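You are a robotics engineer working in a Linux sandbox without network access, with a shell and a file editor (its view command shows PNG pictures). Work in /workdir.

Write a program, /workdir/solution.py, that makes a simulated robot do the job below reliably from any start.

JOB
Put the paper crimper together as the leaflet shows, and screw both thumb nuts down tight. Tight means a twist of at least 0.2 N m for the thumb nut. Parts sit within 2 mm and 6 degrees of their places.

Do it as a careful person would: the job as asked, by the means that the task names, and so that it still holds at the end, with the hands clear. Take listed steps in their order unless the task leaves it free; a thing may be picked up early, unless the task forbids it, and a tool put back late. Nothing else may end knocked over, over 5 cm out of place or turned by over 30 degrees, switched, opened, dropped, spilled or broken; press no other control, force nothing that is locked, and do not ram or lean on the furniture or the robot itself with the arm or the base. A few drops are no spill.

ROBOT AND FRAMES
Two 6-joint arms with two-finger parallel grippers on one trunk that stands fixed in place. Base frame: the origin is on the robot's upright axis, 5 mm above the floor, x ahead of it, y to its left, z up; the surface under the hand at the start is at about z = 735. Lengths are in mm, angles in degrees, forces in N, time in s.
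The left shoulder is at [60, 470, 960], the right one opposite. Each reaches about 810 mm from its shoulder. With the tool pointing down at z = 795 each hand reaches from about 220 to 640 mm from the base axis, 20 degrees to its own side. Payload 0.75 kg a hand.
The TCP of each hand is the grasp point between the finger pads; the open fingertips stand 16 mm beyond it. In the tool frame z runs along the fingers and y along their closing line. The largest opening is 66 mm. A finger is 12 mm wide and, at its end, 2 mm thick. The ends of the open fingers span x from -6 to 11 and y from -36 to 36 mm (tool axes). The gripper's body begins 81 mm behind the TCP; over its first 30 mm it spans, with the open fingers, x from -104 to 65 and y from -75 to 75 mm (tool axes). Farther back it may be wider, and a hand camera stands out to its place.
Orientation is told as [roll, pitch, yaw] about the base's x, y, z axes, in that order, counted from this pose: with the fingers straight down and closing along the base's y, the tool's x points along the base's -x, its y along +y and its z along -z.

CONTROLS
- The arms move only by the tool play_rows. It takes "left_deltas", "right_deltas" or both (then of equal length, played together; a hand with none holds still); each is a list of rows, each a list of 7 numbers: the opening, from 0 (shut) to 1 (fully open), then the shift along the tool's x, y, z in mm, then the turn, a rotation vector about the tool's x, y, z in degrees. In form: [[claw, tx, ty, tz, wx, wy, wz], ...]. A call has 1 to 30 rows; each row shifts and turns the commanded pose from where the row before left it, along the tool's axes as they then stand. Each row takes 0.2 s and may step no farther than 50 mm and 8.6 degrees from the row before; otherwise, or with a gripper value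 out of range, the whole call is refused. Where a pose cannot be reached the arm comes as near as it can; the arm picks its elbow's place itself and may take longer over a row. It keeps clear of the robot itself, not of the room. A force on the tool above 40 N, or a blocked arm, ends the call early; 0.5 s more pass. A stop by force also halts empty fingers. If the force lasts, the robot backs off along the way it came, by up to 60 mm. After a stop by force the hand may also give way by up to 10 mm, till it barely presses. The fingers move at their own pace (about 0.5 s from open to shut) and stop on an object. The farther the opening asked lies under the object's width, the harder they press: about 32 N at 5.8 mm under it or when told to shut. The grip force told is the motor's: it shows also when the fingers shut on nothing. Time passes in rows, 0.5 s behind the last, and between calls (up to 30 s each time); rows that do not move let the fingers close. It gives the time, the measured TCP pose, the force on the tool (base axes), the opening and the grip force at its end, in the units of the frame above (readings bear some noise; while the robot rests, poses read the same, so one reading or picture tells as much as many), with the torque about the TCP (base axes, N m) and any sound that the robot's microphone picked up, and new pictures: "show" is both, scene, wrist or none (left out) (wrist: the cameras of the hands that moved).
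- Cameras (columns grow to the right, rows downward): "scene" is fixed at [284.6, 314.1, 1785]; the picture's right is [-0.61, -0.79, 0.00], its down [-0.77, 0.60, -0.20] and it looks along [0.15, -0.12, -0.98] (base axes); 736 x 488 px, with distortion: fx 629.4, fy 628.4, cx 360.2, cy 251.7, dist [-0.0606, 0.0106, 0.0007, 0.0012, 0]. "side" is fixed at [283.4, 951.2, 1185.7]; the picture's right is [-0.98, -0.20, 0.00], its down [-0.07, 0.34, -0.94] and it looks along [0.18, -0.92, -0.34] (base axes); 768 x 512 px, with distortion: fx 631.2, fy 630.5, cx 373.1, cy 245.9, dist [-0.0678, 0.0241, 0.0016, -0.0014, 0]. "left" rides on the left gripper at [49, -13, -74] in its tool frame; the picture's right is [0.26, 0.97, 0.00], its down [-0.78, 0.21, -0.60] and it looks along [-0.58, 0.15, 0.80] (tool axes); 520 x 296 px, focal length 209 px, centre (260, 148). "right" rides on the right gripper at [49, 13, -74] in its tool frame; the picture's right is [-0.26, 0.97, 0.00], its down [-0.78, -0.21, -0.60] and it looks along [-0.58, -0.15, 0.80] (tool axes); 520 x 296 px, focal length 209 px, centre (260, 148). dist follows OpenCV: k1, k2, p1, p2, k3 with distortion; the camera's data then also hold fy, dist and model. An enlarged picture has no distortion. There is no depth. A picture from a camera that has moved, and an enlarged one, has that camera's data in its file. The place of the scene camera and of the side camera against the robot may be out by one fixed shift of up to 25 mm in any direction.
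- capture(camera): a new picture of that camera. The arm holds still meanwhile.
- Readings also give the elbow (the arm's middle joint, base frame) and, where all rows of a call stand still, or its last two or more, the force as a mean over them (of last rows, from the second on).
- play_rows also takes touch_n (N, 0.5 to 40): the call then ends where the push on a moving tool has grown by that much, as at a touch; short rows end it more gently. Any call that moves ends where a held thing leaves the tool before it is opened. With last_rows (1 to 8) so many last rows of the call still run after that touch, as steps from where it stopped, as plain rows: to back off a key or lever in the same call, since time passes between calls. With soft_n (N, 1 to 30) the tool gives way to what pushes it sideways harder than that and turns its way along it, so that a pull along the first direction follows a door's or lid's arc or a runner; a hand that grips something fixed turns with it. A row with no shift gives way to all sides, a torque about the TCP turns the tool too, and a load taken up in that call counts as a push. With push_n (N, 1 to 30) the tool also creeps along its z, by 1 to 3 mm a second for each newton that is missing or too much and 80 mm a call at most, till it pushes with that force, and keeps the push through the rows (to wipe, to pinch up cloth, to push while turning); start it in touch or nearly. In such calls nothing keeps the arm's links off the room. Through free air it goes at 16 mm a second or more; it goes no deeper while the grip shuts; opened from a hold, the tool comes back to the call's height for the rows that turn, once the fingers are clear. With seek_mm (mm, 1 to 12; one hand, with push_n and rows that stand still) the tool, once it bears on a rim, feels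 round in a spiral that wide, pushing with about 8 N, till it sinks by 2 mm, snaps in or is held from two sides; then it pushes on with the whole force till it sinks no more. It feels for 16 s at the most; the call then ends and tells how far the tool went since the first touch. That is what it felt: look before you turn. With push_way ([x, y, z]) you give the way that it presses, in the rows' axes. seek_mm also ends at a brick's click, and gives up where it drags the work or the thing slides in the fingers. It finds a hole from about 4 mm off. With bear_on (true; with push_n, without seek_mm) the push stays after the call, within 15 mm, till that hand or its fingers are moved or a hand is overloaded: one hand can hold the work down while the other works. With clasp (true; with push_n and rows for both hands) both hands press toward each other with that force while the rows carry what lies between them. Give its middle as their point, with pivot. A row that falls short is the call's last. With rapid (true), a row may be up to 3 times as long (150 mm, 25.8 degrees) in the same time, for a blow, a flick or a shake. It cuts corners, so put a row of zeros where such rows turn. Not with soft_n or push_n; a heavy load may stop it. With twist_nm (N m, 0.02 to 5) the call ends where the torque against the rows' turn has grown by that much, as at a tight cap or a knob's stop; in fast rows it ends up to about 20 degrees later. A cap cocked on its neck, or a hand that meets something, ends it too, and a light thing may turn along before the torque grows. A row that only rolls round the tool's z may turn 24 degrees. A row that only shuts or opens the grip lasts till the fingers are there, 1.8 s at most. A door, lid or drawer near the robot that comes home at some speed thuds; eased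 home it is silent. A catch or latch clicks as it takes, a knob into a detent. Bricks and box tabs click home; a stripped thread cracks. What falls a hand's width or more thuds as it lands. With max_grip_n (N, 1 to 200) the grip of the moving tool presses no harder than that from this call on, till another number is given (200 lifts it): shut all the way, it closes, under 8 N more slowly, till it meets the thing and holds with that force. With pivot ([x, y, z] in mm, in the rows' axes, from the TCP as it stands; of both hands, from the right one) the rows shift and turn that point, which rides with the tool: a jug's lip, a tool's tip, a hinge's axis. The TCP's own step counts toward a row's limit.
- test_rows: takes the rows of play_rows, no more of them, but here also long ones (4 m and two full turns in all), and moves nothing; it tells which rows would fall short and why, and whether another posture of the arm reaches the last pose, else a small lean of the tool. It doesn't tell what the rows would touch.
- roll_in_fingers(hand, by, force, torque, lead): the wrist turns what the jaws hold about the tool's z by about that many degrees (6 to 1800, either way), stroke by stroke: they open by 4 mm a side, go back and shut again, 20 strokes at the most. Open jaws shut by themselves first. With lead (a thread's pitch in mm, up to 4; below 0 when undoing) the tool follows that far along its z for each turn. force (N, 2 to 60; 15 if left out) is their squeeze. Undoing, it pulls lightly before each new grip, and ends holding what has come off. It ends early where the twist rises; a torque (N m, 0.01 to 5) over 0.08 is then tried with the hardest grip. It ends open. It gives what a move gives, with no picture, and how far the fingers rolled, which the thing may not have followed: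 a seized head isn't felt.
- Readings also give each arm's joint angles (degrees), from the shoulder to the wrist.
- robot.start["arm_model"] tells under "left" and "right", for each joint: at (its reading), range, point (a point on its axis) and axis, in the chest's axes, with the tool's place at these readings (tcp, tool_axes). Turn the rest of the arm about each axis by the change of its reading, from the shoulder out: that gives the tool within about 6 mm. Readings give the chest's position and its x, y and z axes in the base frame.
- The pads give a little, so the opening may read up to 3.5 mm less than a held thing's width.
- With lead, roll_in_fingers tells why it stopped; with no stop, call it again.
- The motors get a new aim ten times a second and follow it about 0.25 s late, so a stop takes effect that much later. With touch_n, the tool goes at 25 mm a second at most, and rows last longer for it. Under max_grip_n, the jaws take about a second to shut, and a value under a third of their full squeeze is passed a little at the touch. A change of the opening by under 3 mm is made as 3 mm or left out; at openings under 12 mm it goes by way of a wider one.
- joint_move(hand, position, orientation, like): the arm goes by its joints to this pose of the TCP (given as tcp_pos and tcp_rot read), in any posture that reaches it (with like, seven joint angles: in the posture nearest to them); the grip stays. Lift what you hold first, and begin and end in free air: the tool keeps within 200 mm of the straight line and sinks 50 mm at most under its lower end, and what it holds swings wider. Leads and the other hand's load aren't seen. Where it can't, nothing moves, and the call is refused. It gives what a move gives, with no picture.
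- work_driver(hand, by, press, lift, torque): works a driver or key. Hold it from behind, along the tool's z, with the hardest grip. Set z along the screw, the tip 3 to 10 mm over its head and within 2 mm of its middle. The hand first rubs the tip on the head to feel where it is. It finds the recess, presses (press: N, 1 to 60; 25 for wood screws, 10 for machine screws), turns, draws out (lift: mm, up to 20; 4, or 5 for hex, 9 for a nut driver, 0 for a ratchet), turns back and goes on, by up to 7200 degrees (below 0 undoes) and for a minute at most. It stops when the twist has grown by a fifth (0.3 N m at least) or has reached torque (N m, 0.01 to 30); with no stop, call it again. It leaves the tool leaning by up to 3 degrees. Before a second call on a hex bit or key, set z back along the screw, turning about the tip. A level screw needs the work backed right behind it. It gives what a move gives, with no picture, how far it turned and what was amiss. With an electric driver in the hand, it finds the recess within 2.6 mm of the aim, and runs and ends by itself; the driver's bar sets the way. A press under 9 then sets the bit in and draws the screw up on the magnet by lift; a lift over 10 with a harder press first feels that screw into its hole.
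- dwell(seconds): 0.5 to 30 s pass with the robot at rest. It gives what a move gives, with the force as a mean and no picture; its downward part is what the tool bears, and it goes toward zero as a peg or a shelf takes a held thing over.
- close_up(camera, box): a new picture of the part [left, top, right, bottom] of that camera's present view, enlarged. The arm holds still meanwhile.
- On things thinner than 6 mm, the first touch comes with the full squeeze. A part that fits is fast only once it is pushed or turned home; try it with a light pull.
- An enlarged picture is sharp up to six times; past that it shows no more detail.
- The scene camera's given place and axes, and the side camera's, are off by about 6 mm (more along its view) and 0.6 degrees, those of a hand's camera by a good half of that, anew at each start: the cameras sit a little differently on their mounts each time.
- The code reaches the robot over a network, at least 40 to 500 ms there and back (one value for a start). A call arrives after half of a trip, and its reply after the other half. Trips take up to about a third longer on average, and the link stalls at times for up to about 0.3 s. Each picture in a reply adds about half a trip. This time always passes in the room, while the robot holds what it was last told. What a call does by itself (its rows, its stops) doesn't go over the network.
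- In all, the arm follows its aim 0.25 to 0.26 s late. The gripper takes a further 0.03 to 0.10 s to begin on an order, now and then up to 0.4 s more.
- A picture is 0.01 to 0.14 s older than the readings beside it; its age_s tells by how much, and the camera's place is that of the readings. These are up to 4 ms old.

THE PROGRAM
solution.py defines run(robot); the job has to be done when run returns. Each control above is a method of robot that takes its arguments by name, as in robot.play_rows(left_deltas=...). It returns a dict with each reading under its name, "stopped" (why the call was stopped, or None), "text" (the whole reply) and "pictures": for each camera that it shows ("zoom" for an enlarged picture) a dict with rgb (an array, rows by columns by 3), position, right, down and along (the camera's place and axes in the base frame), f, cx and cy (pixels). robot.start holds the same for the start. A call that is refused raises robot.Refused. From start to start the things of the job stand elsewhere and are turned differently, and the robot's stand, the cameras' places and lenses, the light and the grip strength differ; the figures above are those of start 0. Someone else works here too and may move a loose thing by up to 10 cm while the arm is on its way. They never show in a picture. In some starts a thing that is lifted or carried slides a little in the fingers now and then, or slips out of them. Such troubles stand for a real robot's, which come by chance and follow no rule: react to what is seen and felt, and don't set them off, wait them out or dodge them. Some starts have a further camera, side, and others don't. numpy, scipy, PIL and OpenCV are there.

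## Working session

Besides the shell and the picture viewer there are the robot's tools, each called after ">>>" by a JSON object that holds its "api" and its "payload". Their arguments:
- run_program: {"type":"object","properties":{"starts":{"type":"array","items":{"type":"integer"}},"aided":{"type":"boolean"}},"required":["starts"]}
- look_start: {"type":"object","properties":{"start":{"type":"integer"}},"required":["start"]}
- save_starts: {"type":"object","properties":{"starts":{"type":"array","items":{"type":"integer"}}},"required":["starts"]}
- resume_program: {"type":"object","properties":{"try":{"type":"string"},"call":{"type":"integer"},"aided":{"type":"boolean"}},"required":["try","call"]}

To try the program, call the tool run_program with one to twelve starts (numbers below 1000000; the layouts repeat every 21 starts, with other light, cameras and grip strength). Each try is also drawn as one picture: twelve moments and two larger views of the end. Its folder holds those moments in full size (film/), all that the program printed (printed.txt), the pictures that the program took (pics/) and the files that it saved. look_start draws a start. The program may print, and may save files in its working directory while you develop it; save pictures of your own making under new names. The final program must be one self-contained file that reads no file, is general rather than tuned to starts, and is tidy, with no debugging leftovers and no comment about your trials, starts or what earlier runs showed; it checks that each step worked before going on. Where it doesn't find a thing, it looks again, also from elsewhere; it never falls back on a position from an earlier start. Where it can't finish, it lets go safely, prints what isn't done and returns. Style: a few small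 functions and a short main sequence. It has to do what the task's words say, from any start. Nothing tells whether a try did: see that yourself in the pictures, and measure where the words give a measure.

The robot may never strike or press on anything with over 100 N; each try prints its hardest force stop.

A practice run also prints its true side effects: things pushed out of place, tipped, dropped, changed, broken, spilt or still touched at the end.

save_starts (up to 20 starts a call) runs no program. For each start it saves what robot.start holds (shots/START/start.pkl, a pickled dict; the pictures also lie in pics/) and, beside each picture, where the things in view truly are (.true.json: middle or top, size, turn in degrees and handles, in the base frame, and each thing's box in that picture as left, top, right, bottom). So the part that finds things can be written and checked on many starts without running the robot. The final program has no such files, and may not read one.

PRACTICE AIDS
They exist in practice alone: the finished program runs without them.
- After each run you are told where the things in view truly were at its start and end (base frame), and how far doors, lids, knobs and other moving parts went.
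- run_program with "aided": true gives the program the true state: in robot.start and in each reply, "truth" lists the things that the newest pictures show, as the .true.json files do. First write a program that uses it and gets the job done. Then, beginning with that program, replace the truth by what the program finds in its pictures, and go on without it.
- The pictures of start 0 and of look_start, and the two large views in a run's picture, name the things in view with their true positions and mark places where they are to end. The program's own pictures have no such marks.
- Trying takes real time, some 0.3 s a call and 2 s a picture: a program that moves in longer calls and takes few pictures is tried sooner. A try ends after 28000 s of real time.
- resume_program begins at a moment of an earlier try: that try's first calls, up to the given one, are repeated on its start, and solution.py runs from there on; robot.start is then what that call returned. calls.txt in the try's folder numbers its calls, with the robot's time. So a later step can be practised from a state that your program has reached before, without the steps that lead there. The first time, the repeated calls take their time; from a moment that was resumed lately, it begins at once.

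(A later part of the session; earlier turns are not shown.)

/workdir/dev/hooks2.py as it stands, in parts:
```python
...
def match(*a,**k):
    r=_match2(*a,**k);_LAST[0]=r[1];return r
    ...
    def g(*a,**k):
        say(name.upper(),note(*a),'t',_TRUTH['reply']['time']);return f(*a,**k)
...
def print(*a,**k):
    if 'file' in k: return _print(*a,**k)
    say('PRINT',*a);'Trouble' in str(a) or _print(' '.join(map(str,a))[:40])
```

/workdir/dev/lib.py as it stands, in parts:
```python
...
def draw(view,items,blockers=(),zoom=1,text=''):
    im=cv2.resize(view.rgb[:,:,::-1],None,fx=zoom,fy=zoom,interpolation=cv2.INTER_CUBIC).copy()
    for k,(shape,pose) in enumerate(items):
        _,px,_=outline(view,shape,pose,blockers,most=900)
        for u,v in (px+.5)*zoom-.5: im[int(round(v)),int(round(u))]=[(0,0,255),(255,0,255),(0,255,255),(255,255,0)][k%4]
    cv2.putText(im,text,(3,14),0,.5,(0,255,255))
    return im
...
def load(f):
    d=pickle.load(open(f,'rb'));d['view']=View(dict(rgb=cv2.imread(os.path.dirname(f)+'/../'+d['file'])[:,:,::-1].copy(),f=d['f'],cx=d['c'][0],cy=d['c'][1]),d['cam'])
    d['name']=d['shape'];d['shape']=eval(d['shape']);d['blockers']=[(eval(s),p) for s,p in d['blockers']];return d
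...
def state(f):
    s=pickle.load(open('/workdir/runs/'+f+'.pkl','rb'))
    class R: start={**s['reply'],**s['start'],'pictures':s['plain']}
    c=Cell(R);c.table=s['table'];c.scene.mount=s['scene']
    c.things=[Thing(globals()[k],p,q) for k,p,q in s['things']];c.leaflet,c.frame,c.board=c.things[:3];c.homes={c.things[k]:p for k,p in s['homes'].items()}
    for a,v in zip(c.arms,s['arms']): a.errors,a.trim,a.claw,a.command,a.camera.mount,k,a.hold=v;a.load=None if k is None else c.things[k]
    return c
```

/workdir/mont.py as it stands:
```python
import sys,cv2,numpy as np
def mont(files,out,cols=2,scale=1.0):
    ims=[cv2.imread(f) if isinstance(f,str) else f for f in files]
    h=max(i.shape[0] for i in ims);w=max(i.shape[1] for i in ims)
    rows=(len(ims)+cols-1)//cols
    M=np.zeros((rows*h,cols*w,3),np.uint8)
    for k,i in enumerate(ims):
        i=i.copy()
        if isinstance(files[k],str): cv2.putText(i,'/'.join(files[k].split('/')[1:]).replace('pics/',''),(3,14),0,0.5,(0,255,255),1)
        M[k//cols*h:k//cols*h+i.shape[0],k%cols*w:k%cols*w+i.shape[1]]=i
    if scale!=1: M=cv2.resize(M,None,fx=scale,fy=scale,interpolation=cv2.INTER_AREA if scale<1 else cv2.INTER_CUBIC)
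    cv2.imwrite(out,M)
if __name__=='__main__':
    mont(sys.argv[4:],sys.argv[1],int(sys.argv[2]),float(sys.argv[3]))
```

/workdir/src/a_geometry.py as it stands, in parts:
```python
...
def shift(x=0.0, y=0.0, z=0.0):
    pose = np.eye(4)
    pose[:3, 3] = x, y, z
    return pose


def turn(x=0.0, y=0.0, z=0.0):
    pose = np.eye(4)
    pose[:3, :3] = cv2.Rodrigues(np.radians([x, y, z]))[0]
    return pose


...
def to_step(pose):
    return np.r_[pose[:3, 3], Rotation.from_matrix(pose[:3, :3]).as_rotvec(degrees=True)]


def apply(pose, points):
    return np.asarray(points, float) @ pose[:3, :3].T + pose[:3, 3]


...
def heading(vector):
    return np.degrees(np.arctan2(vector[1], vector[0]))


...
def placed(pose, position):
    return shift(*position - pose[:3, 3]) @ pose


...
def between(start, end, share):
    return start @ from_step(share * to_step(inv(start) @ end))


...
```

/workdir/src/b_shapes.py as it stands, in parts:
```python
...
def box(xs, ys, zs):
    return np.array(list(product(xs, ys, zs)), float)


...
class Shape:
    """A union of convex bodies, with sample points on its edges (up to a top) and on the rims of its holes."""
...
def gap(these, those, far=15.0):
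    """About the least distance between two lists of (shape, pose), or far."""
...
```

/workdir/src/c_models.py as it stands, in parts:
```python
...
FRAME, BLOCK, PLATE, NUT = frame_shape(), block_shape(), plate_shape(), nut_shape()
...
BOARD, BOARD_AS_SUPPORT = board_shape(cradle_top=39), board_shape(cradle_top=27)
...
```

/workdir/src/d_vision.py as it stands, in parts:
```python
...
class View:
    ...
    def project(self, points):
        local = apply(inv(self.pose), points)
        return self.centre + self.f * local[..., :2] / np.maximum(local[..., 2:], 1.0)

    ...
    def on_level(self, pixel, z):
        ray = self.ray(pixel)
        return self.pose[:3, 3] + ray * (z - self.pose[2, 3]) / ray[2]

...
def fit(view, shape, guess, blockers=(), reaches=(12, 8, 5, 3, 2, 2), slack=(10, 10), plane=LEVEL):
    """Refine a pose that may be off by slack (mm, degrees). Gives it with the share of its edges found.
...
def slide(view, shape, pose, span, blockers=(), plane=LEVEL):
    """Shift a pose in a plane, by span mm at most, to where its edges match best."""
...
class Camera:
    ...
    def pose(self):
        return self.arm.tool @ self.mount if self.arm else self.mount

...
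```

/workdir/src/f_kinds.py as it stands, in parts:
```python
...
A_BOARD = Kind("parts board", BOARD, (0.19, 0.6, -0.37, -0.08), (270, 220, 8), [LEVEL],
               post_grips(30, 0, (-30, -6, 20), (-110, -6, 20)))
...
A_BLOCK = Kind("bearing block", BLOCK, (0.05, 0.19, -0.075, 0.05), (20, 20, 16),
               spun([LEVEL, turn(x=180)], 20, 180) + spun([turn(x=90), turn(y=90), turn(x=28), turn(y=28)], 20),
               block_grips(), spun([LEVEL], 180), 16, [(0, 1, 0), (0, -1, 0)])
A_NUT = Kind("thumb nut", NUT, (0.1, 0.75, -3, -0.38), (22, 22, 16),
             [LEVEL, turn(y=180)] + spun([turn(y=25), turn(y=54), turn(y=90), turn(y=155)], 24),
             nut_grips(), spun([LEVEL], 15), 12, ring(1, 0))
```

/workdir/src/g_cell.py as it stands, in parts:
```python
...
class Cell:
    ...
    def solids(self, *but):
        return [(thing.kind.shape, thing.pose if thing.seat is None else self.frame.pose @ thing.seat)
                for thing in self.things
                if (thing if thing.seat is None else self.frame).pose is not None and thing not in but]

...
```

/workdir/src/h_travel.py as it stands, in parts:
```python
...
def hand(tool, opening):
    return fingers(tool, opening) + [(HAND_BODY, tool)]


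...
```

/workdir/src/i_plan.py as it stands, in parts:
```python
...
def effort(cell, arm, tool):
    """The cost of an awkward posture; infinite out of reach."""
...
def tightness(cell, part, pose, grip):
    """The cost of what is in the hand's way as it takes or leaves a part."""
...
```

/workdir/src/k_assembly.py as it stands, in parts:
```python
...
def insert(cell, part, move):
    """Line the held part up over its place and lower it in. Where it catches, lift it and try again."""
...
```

View /workdir/v/a.png

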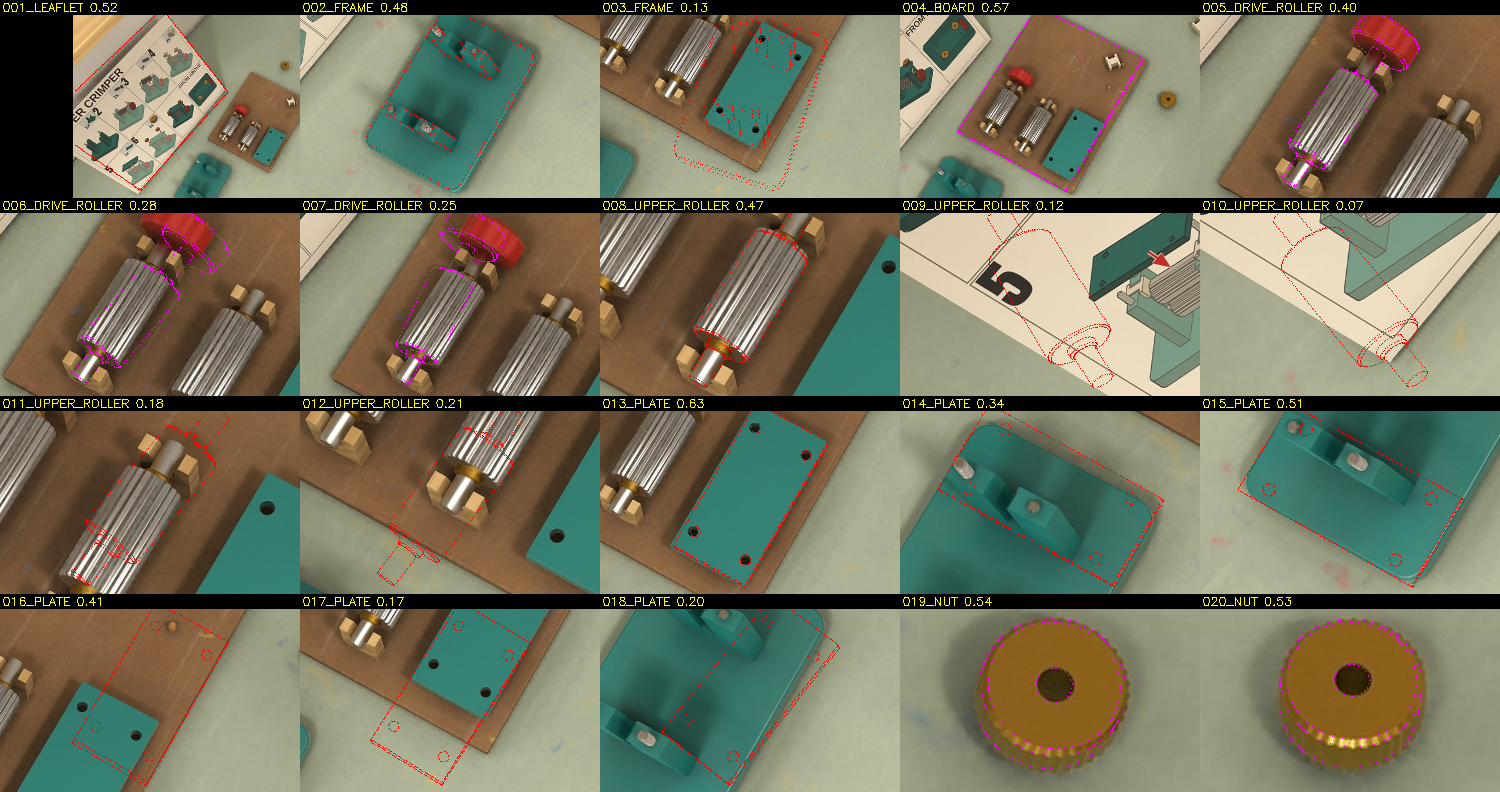

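View /workdir/v/b.png

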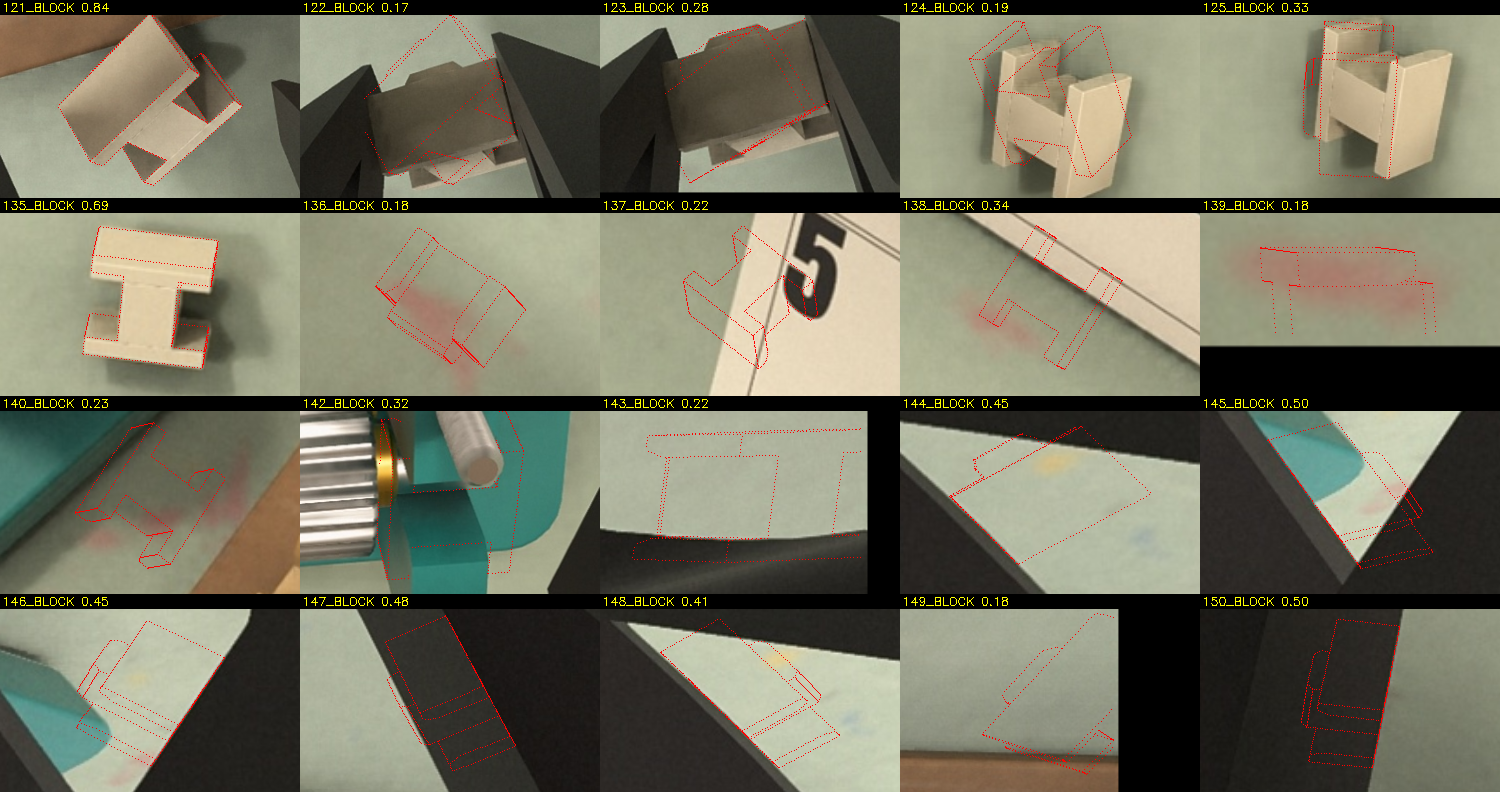

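```bash
cd /workdir && awk -F'[][]' '$2>=725 && $2<=790' runs/026_start16/log.txt | cut -c1-200 | head -32; sed -n '745,756p' runs/026_start16/calls.txt | cut -c1-150; python - <<'E'
import pickle
s=pickle.load(open('/workdir/runs/026_start16/state_147.pkl','rb')) if 0 else None
import glob
f=sorted(glob.glob('/workdir/runs/026_start16/state_*.pkl'));print(f)
s=pickle.load(open(f[1],'rb'));print(s['reply'].keys());print(s['reply']['truth'][:2])
E
```

```text
[728]   examine nut d254 0.74 moved [-0.6 -0.7  1.   0.2  0.4  0.1] 
[728] PICK thumb nut: [320.2  21.1 748.1] yaw 45.0 tilt 0.5 err [ 2.2 -0.9 -1.9] true yaw 153.0 tilt 0 | left lean 0 w 26 cost 0 final True t 1350.2
[732]   take_hold nut d255 0.75 moved [ 0.3  0.3 -0.1 -0.4 -0.6 -0.2] 
[735]   take_hold nut d256 0.81 moved [-0.2  0.1 -0.1 -0.1  0.5  0.5] 
[738] INSERT open 25.1 slip [-0.3 -1.1 -0.4 -0.2  0.1  0. ] t 1370.6
[739]   check_hold nut d258 0.62 moved [ 0.4  1.4  0.3  0.8 -0.2  0.7] 
[743]   check_hold nut d260 0.83 moved [ 0.   0.  -0.   0.  -0.1  0.6] HELD in frame [-39.2 -17.9 146.7] yaw 165.6 tilt 0.1
[745]   sight_frame frame d261 0.75 moved [ 1.6  0.5  1.1 -0.  -0.2  0.1] HELD in frame [-40.9 -19.6 137.6  -0.1  -0.4 164.9] F [ 3.3 -3.   3.9]
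[746]   check_hold nut d263 0.85 moved [0.  0.1 0.1 0.1 0.  0.2] HELD in frame [-40.9 -19.7 137.6] yaw 165.2 tilt 0.2
[749]   check_hold nut d265 0.85 moved [ 0.1  0.4  0.4  6.5 -1.8  1. ] HELD in frame [-39.3 -16.8 125.5] yaw 165.8 tilt 5.8
[753]   sight FAILED thumb nut dbg 266 0.25
[753] PRINT Trouble: the thumb nut is not where it was expected
[753] RECOVER  t 1392.5
[759] search scene 1.9s
[759]    leaflet: [703.2 137.5 737.7] yaw -92.2 tilt 0.5
[759]    frame: [486.  196.  738.4] yaw -88.4 tilt 0.0 err [ 4.   1.  -3.3] true yaw -88.0 tilt 0
[759]    parts board: [ 519.7 -119.7  739.1] yaw -92.8 tilt 0.0
[759]    thumb nut: [494.6 220.7 852.4] yaw -0.0 tilt 0.0 err [ 0.6 -1.3 -3.6] true yaw -45.0 tilt 180
[759] SLIDE_TO frame [  0. 195.] t 1397.2
[762]   examine frame d271 0.77 moved [ 0.1 -0.3  0.3  0.   0.   0. ] 
[762] PRINT Trouble: no hand can slide the frame
[762] RECOVER  t 1405.0
[767] search scene 1.9s
[767]    leaflet: [703.  137.6 738.1] yaw -92.2 tilt 0.5
[767]    frame: [486.1 196.  738.4] yaw -88.3 tilt 0.0 err [ 4.1  1.  -3.3] true yaw -88.0 tilt 0
[767]    parts board: [ 519.8 -119.7  739.1] yaw -92.8 tilt 0.0
[767]    thumb nut: [494.6 220.8 852.4] yaw -0.2 tilt 0.0 err [ 0.6 -1.2 -3.6] true yaw -45.0 tilt 180
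[767] SLIDE_TO frame [  0. 195.] t 1407.8
[770]   examine frame d276 0.77 moved [-0.2 -0.2  0.2  0.1  0.  -0. ] 
[770] PRINT Trouble: no hand can slide the frame
[770] RECOVER  t 1415.6
[775] search scene 1.9s
745 1380.5 s close_up
746 1381.3 s close_up
747 1383.7 s play_rows
748 1385.8 s play_rows
749 1386.1 s close_up
750 1388.4 s play_rows
751 1390.7 s play_rows
752 1392.5 s play_rows
753 1392.9 s close_up
754 1395.2 s play_rows
755 1397.2 s joint_move
756 1397.6 s close_up
['/workdir/runs/026_start16/state_0.pkl', '/workdir/runs/026_start16/state_247.pkl', '/workdir/runs/026_start16/state_311.pkl', '/workdir/runs/026_start16/state_376.pkl', '/workdir/runs/026_start16/state_437.pkl', '/workdir/runs/026_start16/state_475.pkl', '/workdir/runs/026_start16/state_504.pkl', '/workdir/runs/026_start16/state_697.pkl', '/workdir/runs/026_start16/state_99.pkl']
dict_keys(['stopped', 'text', 'time', 'left_tcp_pos', 'left_tcp_rot', 'left_contact_force', 'left_mean force', 'left_wrist_torque', 'left_width', 'left_grasp_force', 'left_joint angles', 'left_elbow', 'right_tcp_pos', 'right_tcp_rot', 'right_contact_force', 'right_mean force', 'right_wrist_torque', 'right_width', 'right_grasp_force', 'right_joint angles', 'right_elbow', "left joints allow a turn about the tool's z of", 'chest position', 'chest axes', 'truth'])
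[{'name': 'crimper frame', 'centre': [482.0, 195.0, 801.0], 'size': [160.0, 110.0, 118.0], 'yaw': -88.0, 'tilt': 0, 'foot_top_z': [742.0, 860.0]}, {'name': 'drive roller', 'centre': [483.0, 184.0, 789.0], 'size': [42.0, 42.0, 121.0], 'yaw': -178.0, 'tilt': 90, 'foot_top_z': [761.0, 818.0]}]
```

```bash
cd /workdir && grep -B3 -A3 "STOP\|Trouble" runs/026_start19/log.txt | grep -v "^\[[0-9]*\]    " | cut -c1-230 | head -50
```

```text
[100] PICK drive roller: [582.5 102.8 773. ] yaw -87.8 tilt 0.0 err [-1.1  4.3 -2. ] true yaw 88.0 tilt 90 | left lean 20 w 30 cost 6 final True t 141.1
[104]   take_hold roller d60 0.59 moved [-0.2 -0.7  0.   0.   0.   0.1] 
[107]   take_hold roller d61 0.61 moved [ 0.3  0.  -0.   0.   0.  -0.4] 
[112] play_rows STOP stopped in row 11 (left hand): the held thing left the tool; the commanded pose is now the measured one | left joints allow a turn about the tool's z of: [130.0, -220.0] / stopped in row 11 (left hand): the he
[112] PRINT Trouble: the left arm stopped: stopped in row 11 (left hand): the held thing left the tool; the commanded pose is now the measured one
[112] RECOVER  t 166.0
[141] search scene 10.6s
--
[151]   take_hold roller d88 0.55 moved [-0.2 -0.2  0.  -0.   0.   0. ] 
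[156] INSERT open 28.4 slip [-1.2  0.  -0.  -0.   0.1  0. ] t 227.6
[157]   check_hold roller d90 0.65 moved [ 1.7  0.6 -1.3 -0.   0.7  0.3] 
[158] play_rows STOP stopped in row 6 (left hand): the held thing left the tool; the commanded pose is now the measured one | left joints allow a turn about the tool's z of: [130.0, -210.0] / stopped in row 6 (left hand): the held
[158] PRINT Trouble: the left arm stopped: stopped in row 6 (left hand): the held thing left the tool; the commanded pose is now the measured one
[158] RECOVER  t 230.6
[186] search scene 10.7s
--
[189]   sight FAILED drive roller dbg 115 0.29
[189] PRINT Trouble: the drive roller is not where it was expected
[189] RECOVER  t 265.5
[215] search scene 11.3s
--
[406] PICK top plate: [447.7  92.2 765.5] yaw -87.3 tilt 0.1 err [-2.3  3.2 -1.5] true yaw -87.0 tilt 0 | left lean 5 w 54 cost 3 final True t 643.5
[410]   take_hold plate d214 0.98 moved [-0.5 -0.   0.3  0.2  0.1  0.1] 
[413]   take_hold plate d215 0.98 moved [ 0.6 -0.1 -0.2 -0.1 -0.1 -0. ] 
[416] play_rows STOP stopped in row 8 (left hand): the held thing left the tool; the commanded pose is now the measured one | left joints allow a turn about the tool's z of: [120.0, -220.0] / stopped in row 8 (left hand): the held
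[416] PRINT Trouble: the left arm stopped: stopped in row 8 (left hand): the held thing left the tool; the commanded pose is now the measured one
[416] RECOVER  t 662.9
[430] search scene 3.0s
--
[677]   grip_nut nut d280 0.87 moved [ 0.2  0.1 -0.1 -0.1  0.1 -0.2] in frame [ 41.2  18.9 114.7] yaw -0.2 tilt 0.5
[679]   grip_nut nut d281 0.87 moved [ 0.2 -0.3  0.3  0.1 -0.1 -0.3] in frame [ 41.5  18.6 115. ] yaw -0.5 tilt 0.6
[694] STROKE 20 4 5 12 -1 0 7 11 3 7 8 3 8 18 grip 28.2
[694] PRINT Trouble: the left arm cannot make a move: row 3 steps farther than a row can; nothing moved
[694] RECOVER  t 1185.1
[703] search scene 2.0s
```

```bash
cd /workdir && for k in nut block plate roller; do echo == $k; cat runs/02[56]*/log.txt | grep -B1 "check_seat $k" | grep "check_hold" | sed 's/.*HELD in frame//' | sed 's/yaw.*tilt/t/' | tr -s ' ' | tr '\n' ';' | cut -c1-1100; echo; done
```

```text
== nut
 [ 39.1 19. 120.9] t 0.8; [-40.5 -18.5 122.5] t 3.7; [ 40. 18.9 121.4] t 0.2; [-40.4 -19.8 122.3] t 0.0; [ 39.8 18.6 123.2] t 0.1; [-40.1 -20.2 122. ] t 0.9; [ 40. 18.7 121.6] t 0.1; [-40.2 -19.1 122.1] t 0.1; [ 39.4 18.9 121.4] t 0.8; [-40.7 -18.6 124. ] t 0.2; [ 40.9 19.7 120.7] t 0.2; [-39.6 -19. 124.2] t 0.7; [ 39.7 18.4 121.3] t 0.1; [-39.7 -18.4 122.2] t 0.2; [ 40.8 19.3 121.9] t 0.9; [-40.5 -18.7 122.7] t 1.0; [ 39.8 19.4 124.9] t 0.7; [-40.1 -19.1 121.8] t 0.6; [ 39.9 19.3 124.2] t 0.1; [-40.2 -19.2 122.8] t 0.2; [ 40. 19.1 120.8] t 0.8; [-40.1 -18.7 122.1] t 0.4; [ 40.2 19.3 123.5] t 2.1; [ 40.5 19.6 124.9] t 0.2; [-39.9 -19.6 121.1] t 0.6; [ 40.1 18.2 119.9] t 1.2; [-40.5 -19.4 121.3] t 2.7; [ 40.3 19.3 120. ] t 0.7; [-40.4 -19.8 121.9] t 0.2;

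== block
 [40.1 -0.2 91.5] t 0.4; [-40. 0. 92.3] t 0.7; [40.2 0.5 91.8] t 1.8; [-40. -0.3 92.5] t 0.3; [40.7 -0.3 94.3] t 1.5; [-40.1 -0.5 91.9] t 1.3; [39.8 -0.4 93.2] t 1.4; [-39.7 0.1 93.1] t 1.2; [40.1 -0.1 92.8] t 0.7; [-39.7 0.1 91.7] t 0.6; [39.8 -0.1 92. ] t 1.7; [-39.8 -0.2 92.8] t 1.3; [40.4 -0.1 92.3] t 1.9; [-40. -0. 92.] t 1.8; [40. -0.2 93.3] t 1.8; [40.3 0.2 92.8] t 1.6; [-40.7 0. 91.6] t 1.5; [40. -0.1 93.2] t 1.8; [-39.4 0.4 91.9] t 0.2; [40.1 0.2 92.6] t 1.8; [-40.3 -0.7 93.5] t 1.7; [40.1 -0.2 93. ] t 1.3; [-40.3 0.2 92.6] t 1.3; [40.3 -0.2 92.3] t 1.9; [-40.6 -0.2 92.5] t 0.4; [40.4 0.2 91.5] t 1.3; [-39.8 0.4 93.6] t 1.5; [39.8 0.3 91.7] t 1.7; [-39.9 0.4 92.7] t 0.7; [40.2 0.4 92. ] t 2.1; [-39.5 0.2 91.9] t 2.1; [40.3 -0.3 93.6] t 1.8;

== plate
 [ -0.8 -0. 105. ] t 0.4; [ -0.7 0.7 104. ] t 0.2; [ 0.7 0.9 102.5] t 0.2; [ -0.1 0.5 103.6] t 0.2; [ 0.3 -0.2 102. ] t 0.3; [ 0.3 0.3 102.7] t 0.8; [ 0.1 -0.6 103.5] t 0.3; [ -0.3 -0.2 102.6] t 0.1; [ 0. 0.7 105.7] t 0.3; [ 0.2 -0. 103.1] t 1.0; [ 0.1 0. 103.8] t 0.2; [ 1.3 -0.2 102.9] t 0.1; [ -0. 0. 103.2] t 0.1; [ -0.1 -0.1 104.5] t 0.2; [ -0.2 -0.1 103. ] t 0.4;

== roller
 [-0. -0. 91.3] t 6.4; [ 0. -0.1 90.3] t 5.1; [ 0.2 -0.2 91.1] t 5.1; [-0.2 -0. 93.7] t 5.0; [-0.8 -0.8 91.9] t 20.1; [-0.7 -0.1 89.7] t 10.3; [-0.9 -0.6 89.8] t 20.2; [-0.8 -0.2 91.7] t 15.1; [-0.5 0.3 90.8] t 24.9; [-0.1 -0.1 90.9] t 14.9; [-0.8 -0.4 88.4] t 0.6; [ 0.1 0.2 90.8] t 20.0; [ 0.8 0.5 90.7] t 24.9; [-0.2 -0.4 90.3] t 10.2; [-0.4 0.5 91.5] t 0.2; [ 0.1 -0.2 91.4] t 15.0; [-0.7 -0.5 91.2] t 0.4; [-0.7 -0.5 91.2] t 20.1; [ 0.3 -0.1 92.2] t 0.3; [ 0.3 0.3 91.8] t 0.3; [ 0.2 0. 90.4] t 0.1; [-0. 0.3 92.3] t 25.1; [ 0.1 0.2 91.8] t 0.2; [ 0.2 0. 92.3] t 20.2; [-0.2 -0.2 90.5] t 5.1; [ 0.4 -0.5 92.2] t 10.0; [-0.3 0.1 91.6] t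 25.1; [-0.1 0.3 90.6] t 15.1; [ 0.3 0.3 91.2] t 0.6; [ 0. -0.2 91.8] t 0.0; [-0.4 0.2 91.4] t 0.5; [-0. -0.2 89.8] t 25.0; [-0.2 -0. 91. ] t 0.1; [ 0.4 0.5 91.8] t 15.1;
```

```bash
cd /workdir
nproc; cat > dev/multi.py <<'E'
# benchmark: find a block/nut from the rests only, offset by up to 12 mm
import sys;sys.path.insert(0,'/workdir/dev')
import lib
from lib import *
from multiprocessing import Pool
cv2.setNumThreads(1)
fs=[]
for f in sorted(glob.glob('/workdir/runs/02[356]*/dbg/*_BLOCK.pkl')+glob.glob('/workdir/runs/02[356]*/dbg/*_NUT.pkl')):
    d=pickle.load(open(f,'rb'))
    if 'examine' in d.get('by','') and len(d['guesses'])==1 and d['score']>.65: fs.append(f)
def one(f):
    d=load(f);rng=np.random.default_rng(len(f)+int(f.split('/')[-1][:3]));kind=A_BLOCK if d['name']=='BLOCK' else A_NUT
    c=d['pose'][:3,3]+np.r_[rng.uniform(-12,12,2),rng.uniform(-3,3)];t=time.process_time()
    p,s=match(d['view'],d['shape'],[placed(r,c) for r in kind.rests],20,d['blockers'])
    return d['name'],s>d['score']-.06,s,d['score'],time.process_time()-t,f
if __name__=='__main__':
    R=Pool(8).map(one,fs)
    for n in('BLOCK','NUT'):
        r=[x for x in R if x[0]==n];print(n,sum(x[1] for x in r),len(r),'t',round(np.mean([x[4] for x in r]),2),[(round(x[2],2),round(x[3],2)) for x in r if not x[1]][:12])
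E
OMP_NUM_THREADS=1 OPENBLAS_NUM_THREADS=1 python dev/multi.py | sed 's/np.float64//g'
```

```text
2
BLOCK 82 82 t 1.78 []
NUT 75 76 t 1.27 [((0.72), (0.8))]
```

```bash
cd /workdir && cat > /tmp/a.py <<'E'
import sys;sys.path.insert(0,'/workdir/dev')
from lib import *
d=load('/workdir/runs/026_start9/dbg/125_BLOCK.pkl');t=load('/workdir/runs/026_start9/dbg/135_BLOCK.pkl')['pose']
v=d['view'];print(d['span'],len(d['guesses']),v.size,v.f,d['guesses'][0][:3,3],t[:3,3])
p,s=match(v,BLOCK,[t],10,d['blockers']);print(s,p[:3,3])
R=[slide(v,BLOCK,g,20,d['blockers']) for g in d['guesses']]
o=np.argsort([-r[1] for r in R])
for n,k in enumerate(o):
    a=min(norm(to_step(inv(p)@R[k][0]@turn(z=z))[3:]) for z in(0,180))
    if n<4 or a<16: print(n,k,round(R[k][1],3),round(a),(R[k][0]-p)[:3,3],round(fit(v,BLOCK,R[k][0],d['blockers'],(16, 12, 8, 5, 3, 2, 2))[1],2))
E
python /tmp/a.py
```

```text
20 90 [520 296] 643.5 [321.66  -9.55 741.75] [315.3  -13.76 740.72]
0.8086373254165062 [318.02 -13.2  739.56]
0 24 0.488 143 [-3.98 -8.72  2.19] 0.33
1 38 0.477 131 [-5.88 -4.91  2.19] 0.33
2 87 0.476 86 [-0.17 -2.06  2.19] 0.3
3 20 0.47 99 [-2.07 -5.87  2.19] 0.3
19 83 0.421 14 [-2.07  0.8   2.19] 0.81
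```

```bash
cd /workdir && cat > dev/scene.py <<'E'
import sys;sys.path.insert(0,'/workdir/dev')
from lib import *
from collections import defaultdict
N={'FRAME':'frame','BOARD':'board','DRIVE_ROLLER':'drive roller','UPPER_ROLLER':'upper roller','PLATE':'top plate','NUT':'thumb nut','BLOCK':'bearing block'}
def data(pat):
    for D in sorted(glob.glob('/workdir/runs/'+pat)):
        if not os.path.exists(D+'/state_0.pkl'): continue
        T=pickle.load(open(D+'/state_0.pkl','rb'))['reply'].get('truth')
        if not T: continue
        for f in sorted(glob.glob(D+'/dbg/*.pkl')):
            d=pickle.load(open(f,'rb'))
            if d['shape'] not in N: continue
            if d['cam'][2,3]<1500: break
            c=apply(d['pose'],np.mean(eval(d['shape']).bounds,axis=0))
            t=[k for k,t in enumerate(T) if t['name'].endswith(N[d['shape']]) and norm((c-t['centre'])[:2])<42]
            yield D,f,d,(t[0] if t else 99 if d['shape']=='BOARD' else None)
if __name__=='__main__':
    tr,fa=defaultdict(dict),defaultdict(list)
    for D,f,d,k in data(sys.argv[1]):
        if k is None: fa[d['shape']].append(d['score'])
        else: tr[d['shape']][D,k]=max(tr[d['shape']].get((D,k),0),d['score'])
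    for n in N: print(n,len(tr[n]),'true',np.sort(list(tr[n].values()))[:6],'med',np.median(list(tr[n].values())).round(2),'false',-np.sort(-np.array(fa[n]))[:5],len(fa[n]))
E
python dev/scene.py '02[356]*'; cat runs/02[356]*/log.txt | grep "STROKE 3" | awk '{print int($NF)}' | sort -n | uniq -c | tr '\n' ' '
```

```text
FRAME 24 true [0.48 0.62 0.64 0.64 0.64 0.7 ] med 0.73 false [0.21 0.21 0.18 0.17 0.17] 29
BOARD 24 true [0.57 0.69 0.7  0.73 0.73 0.74] med 0.84 false [] 0
DRIVE_ROLLER 24 true [0.4  0.42 0.43 0.44 0.46 0.49] med 0.52 false [] 0
UPPER_ROLLER 24 true [0.41 0.46 0.46 0.47 0.48 0.51] med 0.62 false [0.27 0.25 0.25 0.25 0.25] 90
PLATE 24 true [0.63 0.83 0.84 0.84 0.85 0.87] med 0.94 false [0.51 0.45 0.45 0.45 0.45] 51
NUT 48 true [0.53 0.54 0.63 0.64 0.67 0.67] med 0.76 false [] 0
BLOCK 48 true [0.63 0.66 0.7  0.7  0.74 0.75] med 0.83 false [0.49 0.49 0.48 0.48 0.46] 109
      1 19       2 20       2 22       1 23       1 24       1 25       2 28       2 31      56 32      60 33 
```

```bash
cd /workdir && cat > /tmp/a.py <<'E'
import sys;sys.path.insert(0,'/workdir/dev')
from scene import *
for pat in('026_start18','025_start2','026_start7'):
  for D,f,d,k in data(pat):
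    if k is None: continue
    d=load(f);o=[]
    for sl in(10,30,100):
        p,s=match(d['view'],d['shape'],[d['pose']] if len(d['guesses'])>20 else d['guesses'],d['span'],slack=(sl,8));o.append(f"{s:.2f} dz {p[2,3]-d['guesses'][0][2,3]:.0f}")
    if s>.38: print(pat,d['name'],round(d['score'],2),o)
E
python /tmp/a.py | sed 's/np.float64//g'| head -40; grep -h "STROKE 3" runs/02[356]*/log.txt | awk '$NF<30' | cut -c1-110; grep -l "STROKE 3.*grip [12]" runs/02[356]*/log.txt
```

```text
026_start18 FRAME 0.48 ['0.48 dz 5', '0.75 dz 28', '0.74 dz 29']
026_start18 BOARD 0.57 ['0.59 dz 6', '0.60 dz 9', '0.74 dz 34']
026_start18 DRIVE_ROLLER 0.4 ['0.43 dz 0', '0.42 dz 0', '0.42 dz 0']
026_start18 DRIVE_ROLLER 0.25 ['0.41 dz 9', '0.41 dz 9', '0.41 dz 9']
026_start18 UPPER_ROLLER 0.47 ['0.47 dz 0', '0.48 dz 0', '0.48 dz 0']
026_start18 PLATE 0.63 ['0.54 dz 3', '0.86 dz 28', '0.86 dz 28']
026_start18 NUT 0.54 ['0.58 dz 7', '0.75 dz 27', '0.76 dz 30']
026_start18 NUT 0.53 ['0.54 dz 3', '0.69 dz 24', '0.70 dz 32']
026_start18 BLOCK 0.7 ['0.74 dz 6', '0.90 dz 25', '0.90 dz 27']
026_start18 BLOCK 0.84 ['0.90 dz 15', '0.92 dz 21', '0.92 dz 22']
025_start2 FRAME 0.72 ['0.69 dz -1', '0.74 dz -8', '0.75 dz -9']
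025_start2 BOARD 0.94 ['0.94 dz -6', '0.87 dz 14', '0.87 dz 14']
025_start2 DRIVE_ROLLER 0.52 ['0.53 dz -0', '0.53 dz -0', '0.53 dz 0']
025_start2 DRIVE_ROLLER 0.26 ['0.53 dz 7', '0.53 dz 7', '0.53 dz 7']
025_start2 UPPER_ROLLER 0.65 ['0.63 dz -0', '0.64 dz -0', '0.64 dz -0']
025_start2 PLATE 0.94 ['0.94 dz -3', '0.94 dz -4', '0.94 dz -4']
025_start2 NUT 0.85 ['0.83 dz -3', '0.83 dz -4', '0.83 dz -5']
025_start2 NUT 0.71 ['0.68 dz -1', '0.67 dz -2', '0.67 dz -2']
025_start2 BLOCK 0.82 ['0.82 dz 0', '0.85 dz 7', '0.85 dz 13']
025_start2 BLOCK 0.8 ['0.80 dz -4', '0.80 dz -9', '0.80 dz -11']
026_start7 FRAME 0.72 ['0.71 dz 3', '0.71 dz 4', '0.71 dz 4']
026_start7 BOARD 0.91 ['0.90 dz 2', '0.90 dz 2', '0.90 dz 2']
026_start7 DRIVE_ROLLER 0.59 ['0.60 dz 0', '0.60 dz 0', '0.60 dz 0']
026_start7 UPPER_ROLLER 0.67 ['0.68 dz -0', '0.68 dz -0', '0.68 dz -0']
026_start7 PLATE 0.94 ['0.87 dz 3', '0.88 dz 3', '0.88 dz 3']
026_start7 NUT 0.75 ['0.71 dz -1', '0.71 dz -1', '0.71 dz -0']
026_start7 NUT 0.73 ['0.70 dz -0', '0.70 dz 2', '0.70 dz 3']
026_start7 BLOCK 0.81 ['0.81 dz -1', '0.81 dz -1', '0.81 dz -1']
026_start7 BLOCK 0.81 ['0.81 dz 4', '0.82 dz 6', '0.82 dz 8']
[655] STROKE 3 18 16 16 14 9 10 22 32 28 23 20 21 9 14 6 5 grip 22.0
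[899] STROKE 3 23 33 25 30 18 25 13 8 14 6 10 26 32 32 23 16 grip 22.4
[692] STROKE 3 16 26 33 32 30 22 14 18 6 13 14 24 33 27 29 18 grip 25.1
[723] STROKE 3 23 41 41 38 grip 28.2
[950] STROKE 3 24 31 36 27 29 19 17 10 12 9 26 32 43 33 38 grip 28.6
[756] STROKE 3 23 18 16 13 14 19 25 24 25 14 17 10 15 9 9 15 grip 20.5
[778] STROKE 3 15 14 15 10 7 17 23 32 30 28 25 19 15 13 11 16 grip 19.9
[1042] STROKE 3 20 18 16 7 17 25 30 26 28 23 19 17 11 13 18 20 grip 20.0
[643] STROKE 3 12 12 17 25 32 33 36 35 26 30 31 18 21 16 8 19 grip 24.6
[926] STROKE 3 27 17 19 8 23 22 32 27 33 29 25 30 15 8 7 27 grip 23.9
runs/026_start12/log.txt
runs/026_start16/log.txt
runs/026_start19/log.txt
runs/026_start22/log.txt
runs/026_start7/log.txt
```

```bash
cd /workdir && grep -A3 "SLIDE_TO" runs/026_start15/log.txt | cut -c1-150 | head -14; ls runs/026_start15/state*; cat > /tmp/a.py <<'E'
import sys;sys.path.insert(0,'/workdir/dev')
from lib import *
f=max(glob.glob('/workdir/runs/026_start15/state_*'),key=lambda s:int(s.split('_')[-1][:-4]))
c=state(f[14:-4]);b=c.board;h=c.homes[b];print(b.pose[:3,3],heading(b.pose[:,0]),h[:3,3],heading(h[:,0]),c.frame.pose[:3,3])
for left in(15,25,35,45):
    t=between(h,b.pose,left/norm((b.pose-h)[:2,3]));way=shift(*(t-b.pose)[:2,3])
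    for arm in c.arms:
        e=np.array([[effort(c,arm,p@inv(g.hold)) for p in(b.pose,way@b.pose)] for g in A_BOARD.grips]);ok=np.isfinite(e)
        print(left,arm.name,ok.sum(0),ok.all(1).sum(),[round(tightness(c,b,b.pose,g),1) for g,o in zip(A_BOARD.grips,ok.all(1)) if o][:6])
E
python /tmp/a.py | sed 's/np.float64//g'
```

```text
[98] SLIDE_TO frame [ 0. 90.] t 101.7
[101]   examine frame d61 0.81 moved [ 1.3 -0.7  0.9  0.   0.   0.2] 
[104]   take_hold frame d62 0.81 moved [ 0.1 -0.1  0.6 -0.  -0.1 -0.2] 
[108]   take_hold frame d63 0.82 moved [-0.2  0.3  0.1 -0.   0.   0. ] 
--
[141] SLIDE_TO parts board [  0. 105.] t 158.6
[144]   examine board d88 0.77 moved [-1.9 -1.9 -0.6  0.1  0.2  0.1] 
[182] search scene 10.5s
[182]    leaflet: [707.9 140.5 737.5] yaw -85.8 tilt 0.7
--
[894] SLIDE_TO parts board [  6.  -84.5] t 1537.3
[898]   examine board d277 0.83 moved [-0.8 -1.6 -0.4  0.2  0.2  0.1] 
[898] PRINT Trouble: no hand can slide the parts board
[898] RECOVER  t 1544.9
runs/026_start15/state_0.pkl
runs/026_start15/state_249.pkl
runs/026_start15/state_291.pkl
runs/026_start15/state_329.pkl
runs/026_start15/state_365.pkl
runs/026_start15/state_403.pkl
runs/026_start15/state_462.pkl
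runs/026_start15/state_657.pkl
runs/026_start15/state_710.pkl
runs/026_start15/state_894.pkl
runs/026_start15/state_98.pkl
[556.73   0.94 738.94] -79.89702011076733 [563.79 -98.51 738.94] -79.93581668768297 [528.76 253.55 738.91]
15 left [29 11] 11 [inf, inf, inf, inf, inf, inf]
15 right [0 1] 0 []
25 left [29 12] 12 [inf, inf, inf, inf, inf, inf]
25 right [0 0] 0 []
35 left [29 13] 13 [inf, inf, inf, inf, inf, inf]
35 right [0 0] 0 []
45 left [29 16] 16 [0.0, inf, inf, inf, inf, inf]
45 right [0 0] 0 []
```

```bash
cd /workdir && cat >> /tmp/a.py <<'E'
t=between(h,b.pose,15/100);way=shift(*(t-b.pose)[:2,3]);arm=c.left
for g in A_BOARD.grips:
    if np.isfinite([effort(c,arm,p@inv(g.hold)) for p in(b.pose,way@b.pose)]).all():
        tool=b.pose@inv(g.hold);H=hand(tool,41)
        print(g.cost,tool[:3,3],tool[:3,2],tool[:3,0],round(gap(hand(tool,45),[(BOARD,b.pose)]),1),[round(gap(H,[s]),1) for s in c.solids(b)])
E
python /tmp/a.py | sed 's/np.float64//g' | tail -n +10
```

```text
8 [530.84 112.03 774.77] [ 0.07 -0.42 -0.91] [-0.16  0.89 -0.42] 6.8 [15.0, (-9.6), (-2.6), (-3.2), (1.7), 15.0, 15.0, (-10.1)]
8 [530.6  113.37 774.37] [ 0.09 -0.49 -0.87] [-0.15  0.85 -0.5 ] 6.8 [15.0, (-9.8), (-6.8), (-11.8), (-3.6), 15.0, 15.0, (-10.9)]
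8 [530.37 114.67 773.85] [ 0.1  -0.56 -0.82] [-0.14  0.81 -0.57] 6.8 [15.0, (-13.3), (-13.9), (-15.6), (-9.9), 15.0, 15.0, (-7.0)]
8 [530.14 115.93 773.22] [ 0.11 -0.63 -0.77] [-0.13  0.75 -0.64] 6.8 [15.0, (-16.5), (-16.9), (-11.6), (-16.1), 15.0, 15.0, (-6.2)]
8 [529.93 117.12 772.48] [ 0.12 -0.7  -0.71] [-0.12  0.7  -0.71] 6.8 [15.0, (-16.7), (-15.6), (-5.1), (-20.8), 15.0, 15.0, (-12.4)]
8 [529.15 121.51 768.02] [ 0.12 -0.7  -0.71] [ 0.12 -0.7   0.71] 6.8 [15.0, (-19.1), (-26.5), (-24.1), (-20.8), (13.9), (10.3), (-14.7)]
8 [529.3  120.68 769.17] [ 0.11 -0.63 -0.77] [ 0.13 -0.75  0.64] 6.8 [15.0, (-22.2), (-23.5), (-29.0), (-19.0), 15.0, (5.4), (-16.6)]
8 [529.46 119.75 770.24] [ 0.1  -0.56 -0.82] [ 0.14 -0.81  0.57] 6.8 [15.0, (-24.7), (-20.1), (-29.0), (-12.2), (14.4), (-1.4), (-27.7)]
8 [529.64 118.74 771.22] [ 0.09 -0.49 -0.87] [ 0.15 -0.85  0.5 ] 6.8 [15.0, (-27.9), (-13.5), (-28.4), (-14.3), (8.1), (-0.7), (-29.5)]
8 [529.84 117.65 772.11] [ 0.07 -0.42 -0.91] [ 0.16 -0.89  0.42] 6.8 [15.0, (-29.0), (-5.3), (-24.8), (-20.5), (4.8), (7.6), (-29.6)]
8 [530.05 116.48 772.89] [ 0.06 -0.34 -0.94] [ 0.16 -0.93  0.34] 6.9 [15.0, (-23.6), (3.9), (-18.0), (-21.8), (14.5), 15.0, (-24.8)]
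```

```bash
cd /workdir && cat > /tmp/a.py <<'E'
import sys;sys.path.insert(0,'/workdir/dev')
from lib import *
d=load(glob.glob('/workdir/runs/026_start15/dbg/277_*.pkl')[0])
S=Shape([box((-135, 135), (-110, 110), (0, 8))]+[box((x-4,x+4), (-89, -59), (4, 20)) for x in(-100,-28)]+BOARD.bodies[2:],1.0)
cv2.imwrite('/workdir/v/a.png',draw(d['view'],[(S,d['pose'])],zoom=2))
E
python /tmp/a.py
```

```text
(no output)
```

View /workdir/v/a.png

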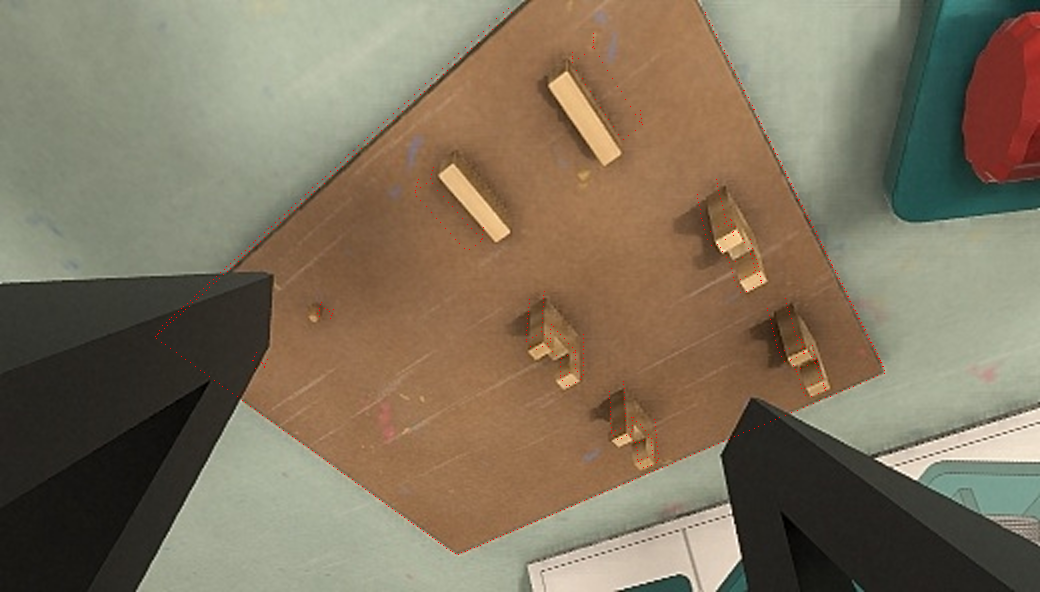

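```bash
cd /workdir && cat >> /tmp/a.py <<'E'
v=d['view'];v.pose=inv(d['pose'])@v.pose
for p in[(439,173),(451,165),(510,233),(498,242),(549,78),(561,70),(621,157),(608,166)]: print(v.on_level((np.array(p)+.5)/2-.5,20)[:2].round(1),end=' ')
print(v.on_level((np.array((314,317))+.5)/2-.5,16))
E
python /tmp/a.py; cat dev/pt.sh; cat dev/plantest.py
```

```text
[-36.9 -88.8] [-42.4 -88.3] [-43.  -54.6] [-36.8 -54.4] [-87.6 -90. ] [-92.1 -89.6] [-92.7 -53.9] [-87.3 -53.9] [ 55.12 -73.61  16.  ]
cd /workdir/dev; export OMP_NUM_THREADS=1 OPENBLAS_NUM_THREADS=1; (timeout 400 python plantest.py 0 1 2 3 4 5 6 7 8 9 > /tmp/p1.txt 2>&1 &  timeout 400 python plantest.py 10 11 12 13 14 15 16 17 18 19 > /tmp/p2.txt 2>&1; wait); cat /tmp/p1.txt /tmp/p2.txt
from offline import *
STEPS=[(A_DRIVE_ROLLER,shift(z=47)),(AN_UPPER_ROLLER,shift(z=77)),(A_BLOCK,shift(40,0,90)),(A_BLOCK,shift(-40,0,90)),(A_PLATE,shift(z=102)),(A_NUT,shift(40,19,114)),(A_NUT,shift(-40,-19,114))]
def world(n):
    c=Cell(Fake(n));T=truth(n);fr=[t for t in T if t['name'].endswith('frame')][0];c.table=fr['foot_top_z'][0]
    f=f'/workdir/v/seen{n}.pkl'
    if not os.path.exists(f): search(c,c.scene);pickle.dump([x.pose for x in c.things],open(f,'wb'))
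    seen=pickle.load(open(f,'rb'));c.leaflet.pose=seen[0]
    for x in c.things[1:]: x.pose=None
    by=[t for t in T if t['name'].endswith('board')][0]['yaw']
    for x in c.things[1:]:
        t=[t for t in T if t['name'].endswith(x.kind.name)][0];T.remove(t);P=shift(*t['centre'])@turn(z=by if 'roller' in t['name'] else t['yaw'])
        if t['tilt'] and 'roller' not in t['name']:
            q=min([p for p,y in zip(seen,c.things) if p is not None and y.kind is x.kind],key=lambda p:norm(p[:3,3]-P[:3,3]));P=placed(q,P[:3,3])
        x.pose=P@inv(shift(*np.mean(x.kind.shape.bounds,axis=0)))
    return c
if __name__=='__main__':
  for n in map(int,sys.argv[1:]):
    c=world(n);t0=time.time();o=''
    for th,aw in((c.frame,frame_awkwardness),(c.board,board_awkwardness)):
        T=handiest_place(c,th,aw);D=T@inv(th.pose)
        if T is th.pose: o+='- ';continue
        o+=f'{D[:2,3].round().astype(int)}'+''.join(f'{m.arm.name[0]}{m.cost:.0f}' for m in [way_to_slide(c,th,D)])+' '
        for x in [x for x in c.things if gap([(th.kind.shape,th.pose)],[(x.kind.shape,x.pose)])<=3]: x.pose=D@x.pose
    for kind,seat in STEPS:
        part=c.loose(kind)[0];o+='| '+kind.name.split()[-1][0]+' '
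        for _ in range(5):
            try: m=plan(c,part,seat)
            except Trouble: o+='NONE ';break
            a=angle(-(part.pose@inv(m.grip.hold))[:3,2],UP);b=angle(-(m.target@inv(m.grip.hold))[:3,2],UP);o+=f'{m.arm.name[0].upper()}{a:.0f}>{b:.0f}({m.cost:.0f}) '
            if m.final: break
            part.pose=c.landed(part,m.target)
        part.seat=seat
    print(n,f'{time.time()-t0:.0f}s',o,flush=True)
```

```bash
cd /workdir && cat > /tmp/a.py <<'E'
import sys;sys.path.insert(0,'/workdir/dev')
from lib import *
ims=[]
for D in('026_start15','026_start7'):
    f=[f for f in sorted(glob.glob(f'/workdir/runs/{D}/dbg/*_BOARD.pkl')) if pickle.load(open(f,'rb'))['cam'][2,3]>1500][-1]
    d=load(f);g=np.dstack(np.meshgrid(np.arange(20,135,.25),np.arange(-110,-40,.25)))
    im=cv2.remap(d['view'].rgb,d['view'].project(apply(d['pose'],np.insert(g,2,16,axis=2))).astype(np.float32),None,cv2.INTER_CUBIC)[:,:,::-1].copy()
    for x in(50,55,100,105): cv2.circle(im,((x-20)*4,38*4),2,(0,0,255),-1)
    ims.append(im)
mont(ims,'/workdir/v/a.png',2)
E
python /tmp/a.py
```

```text
(no output)
```

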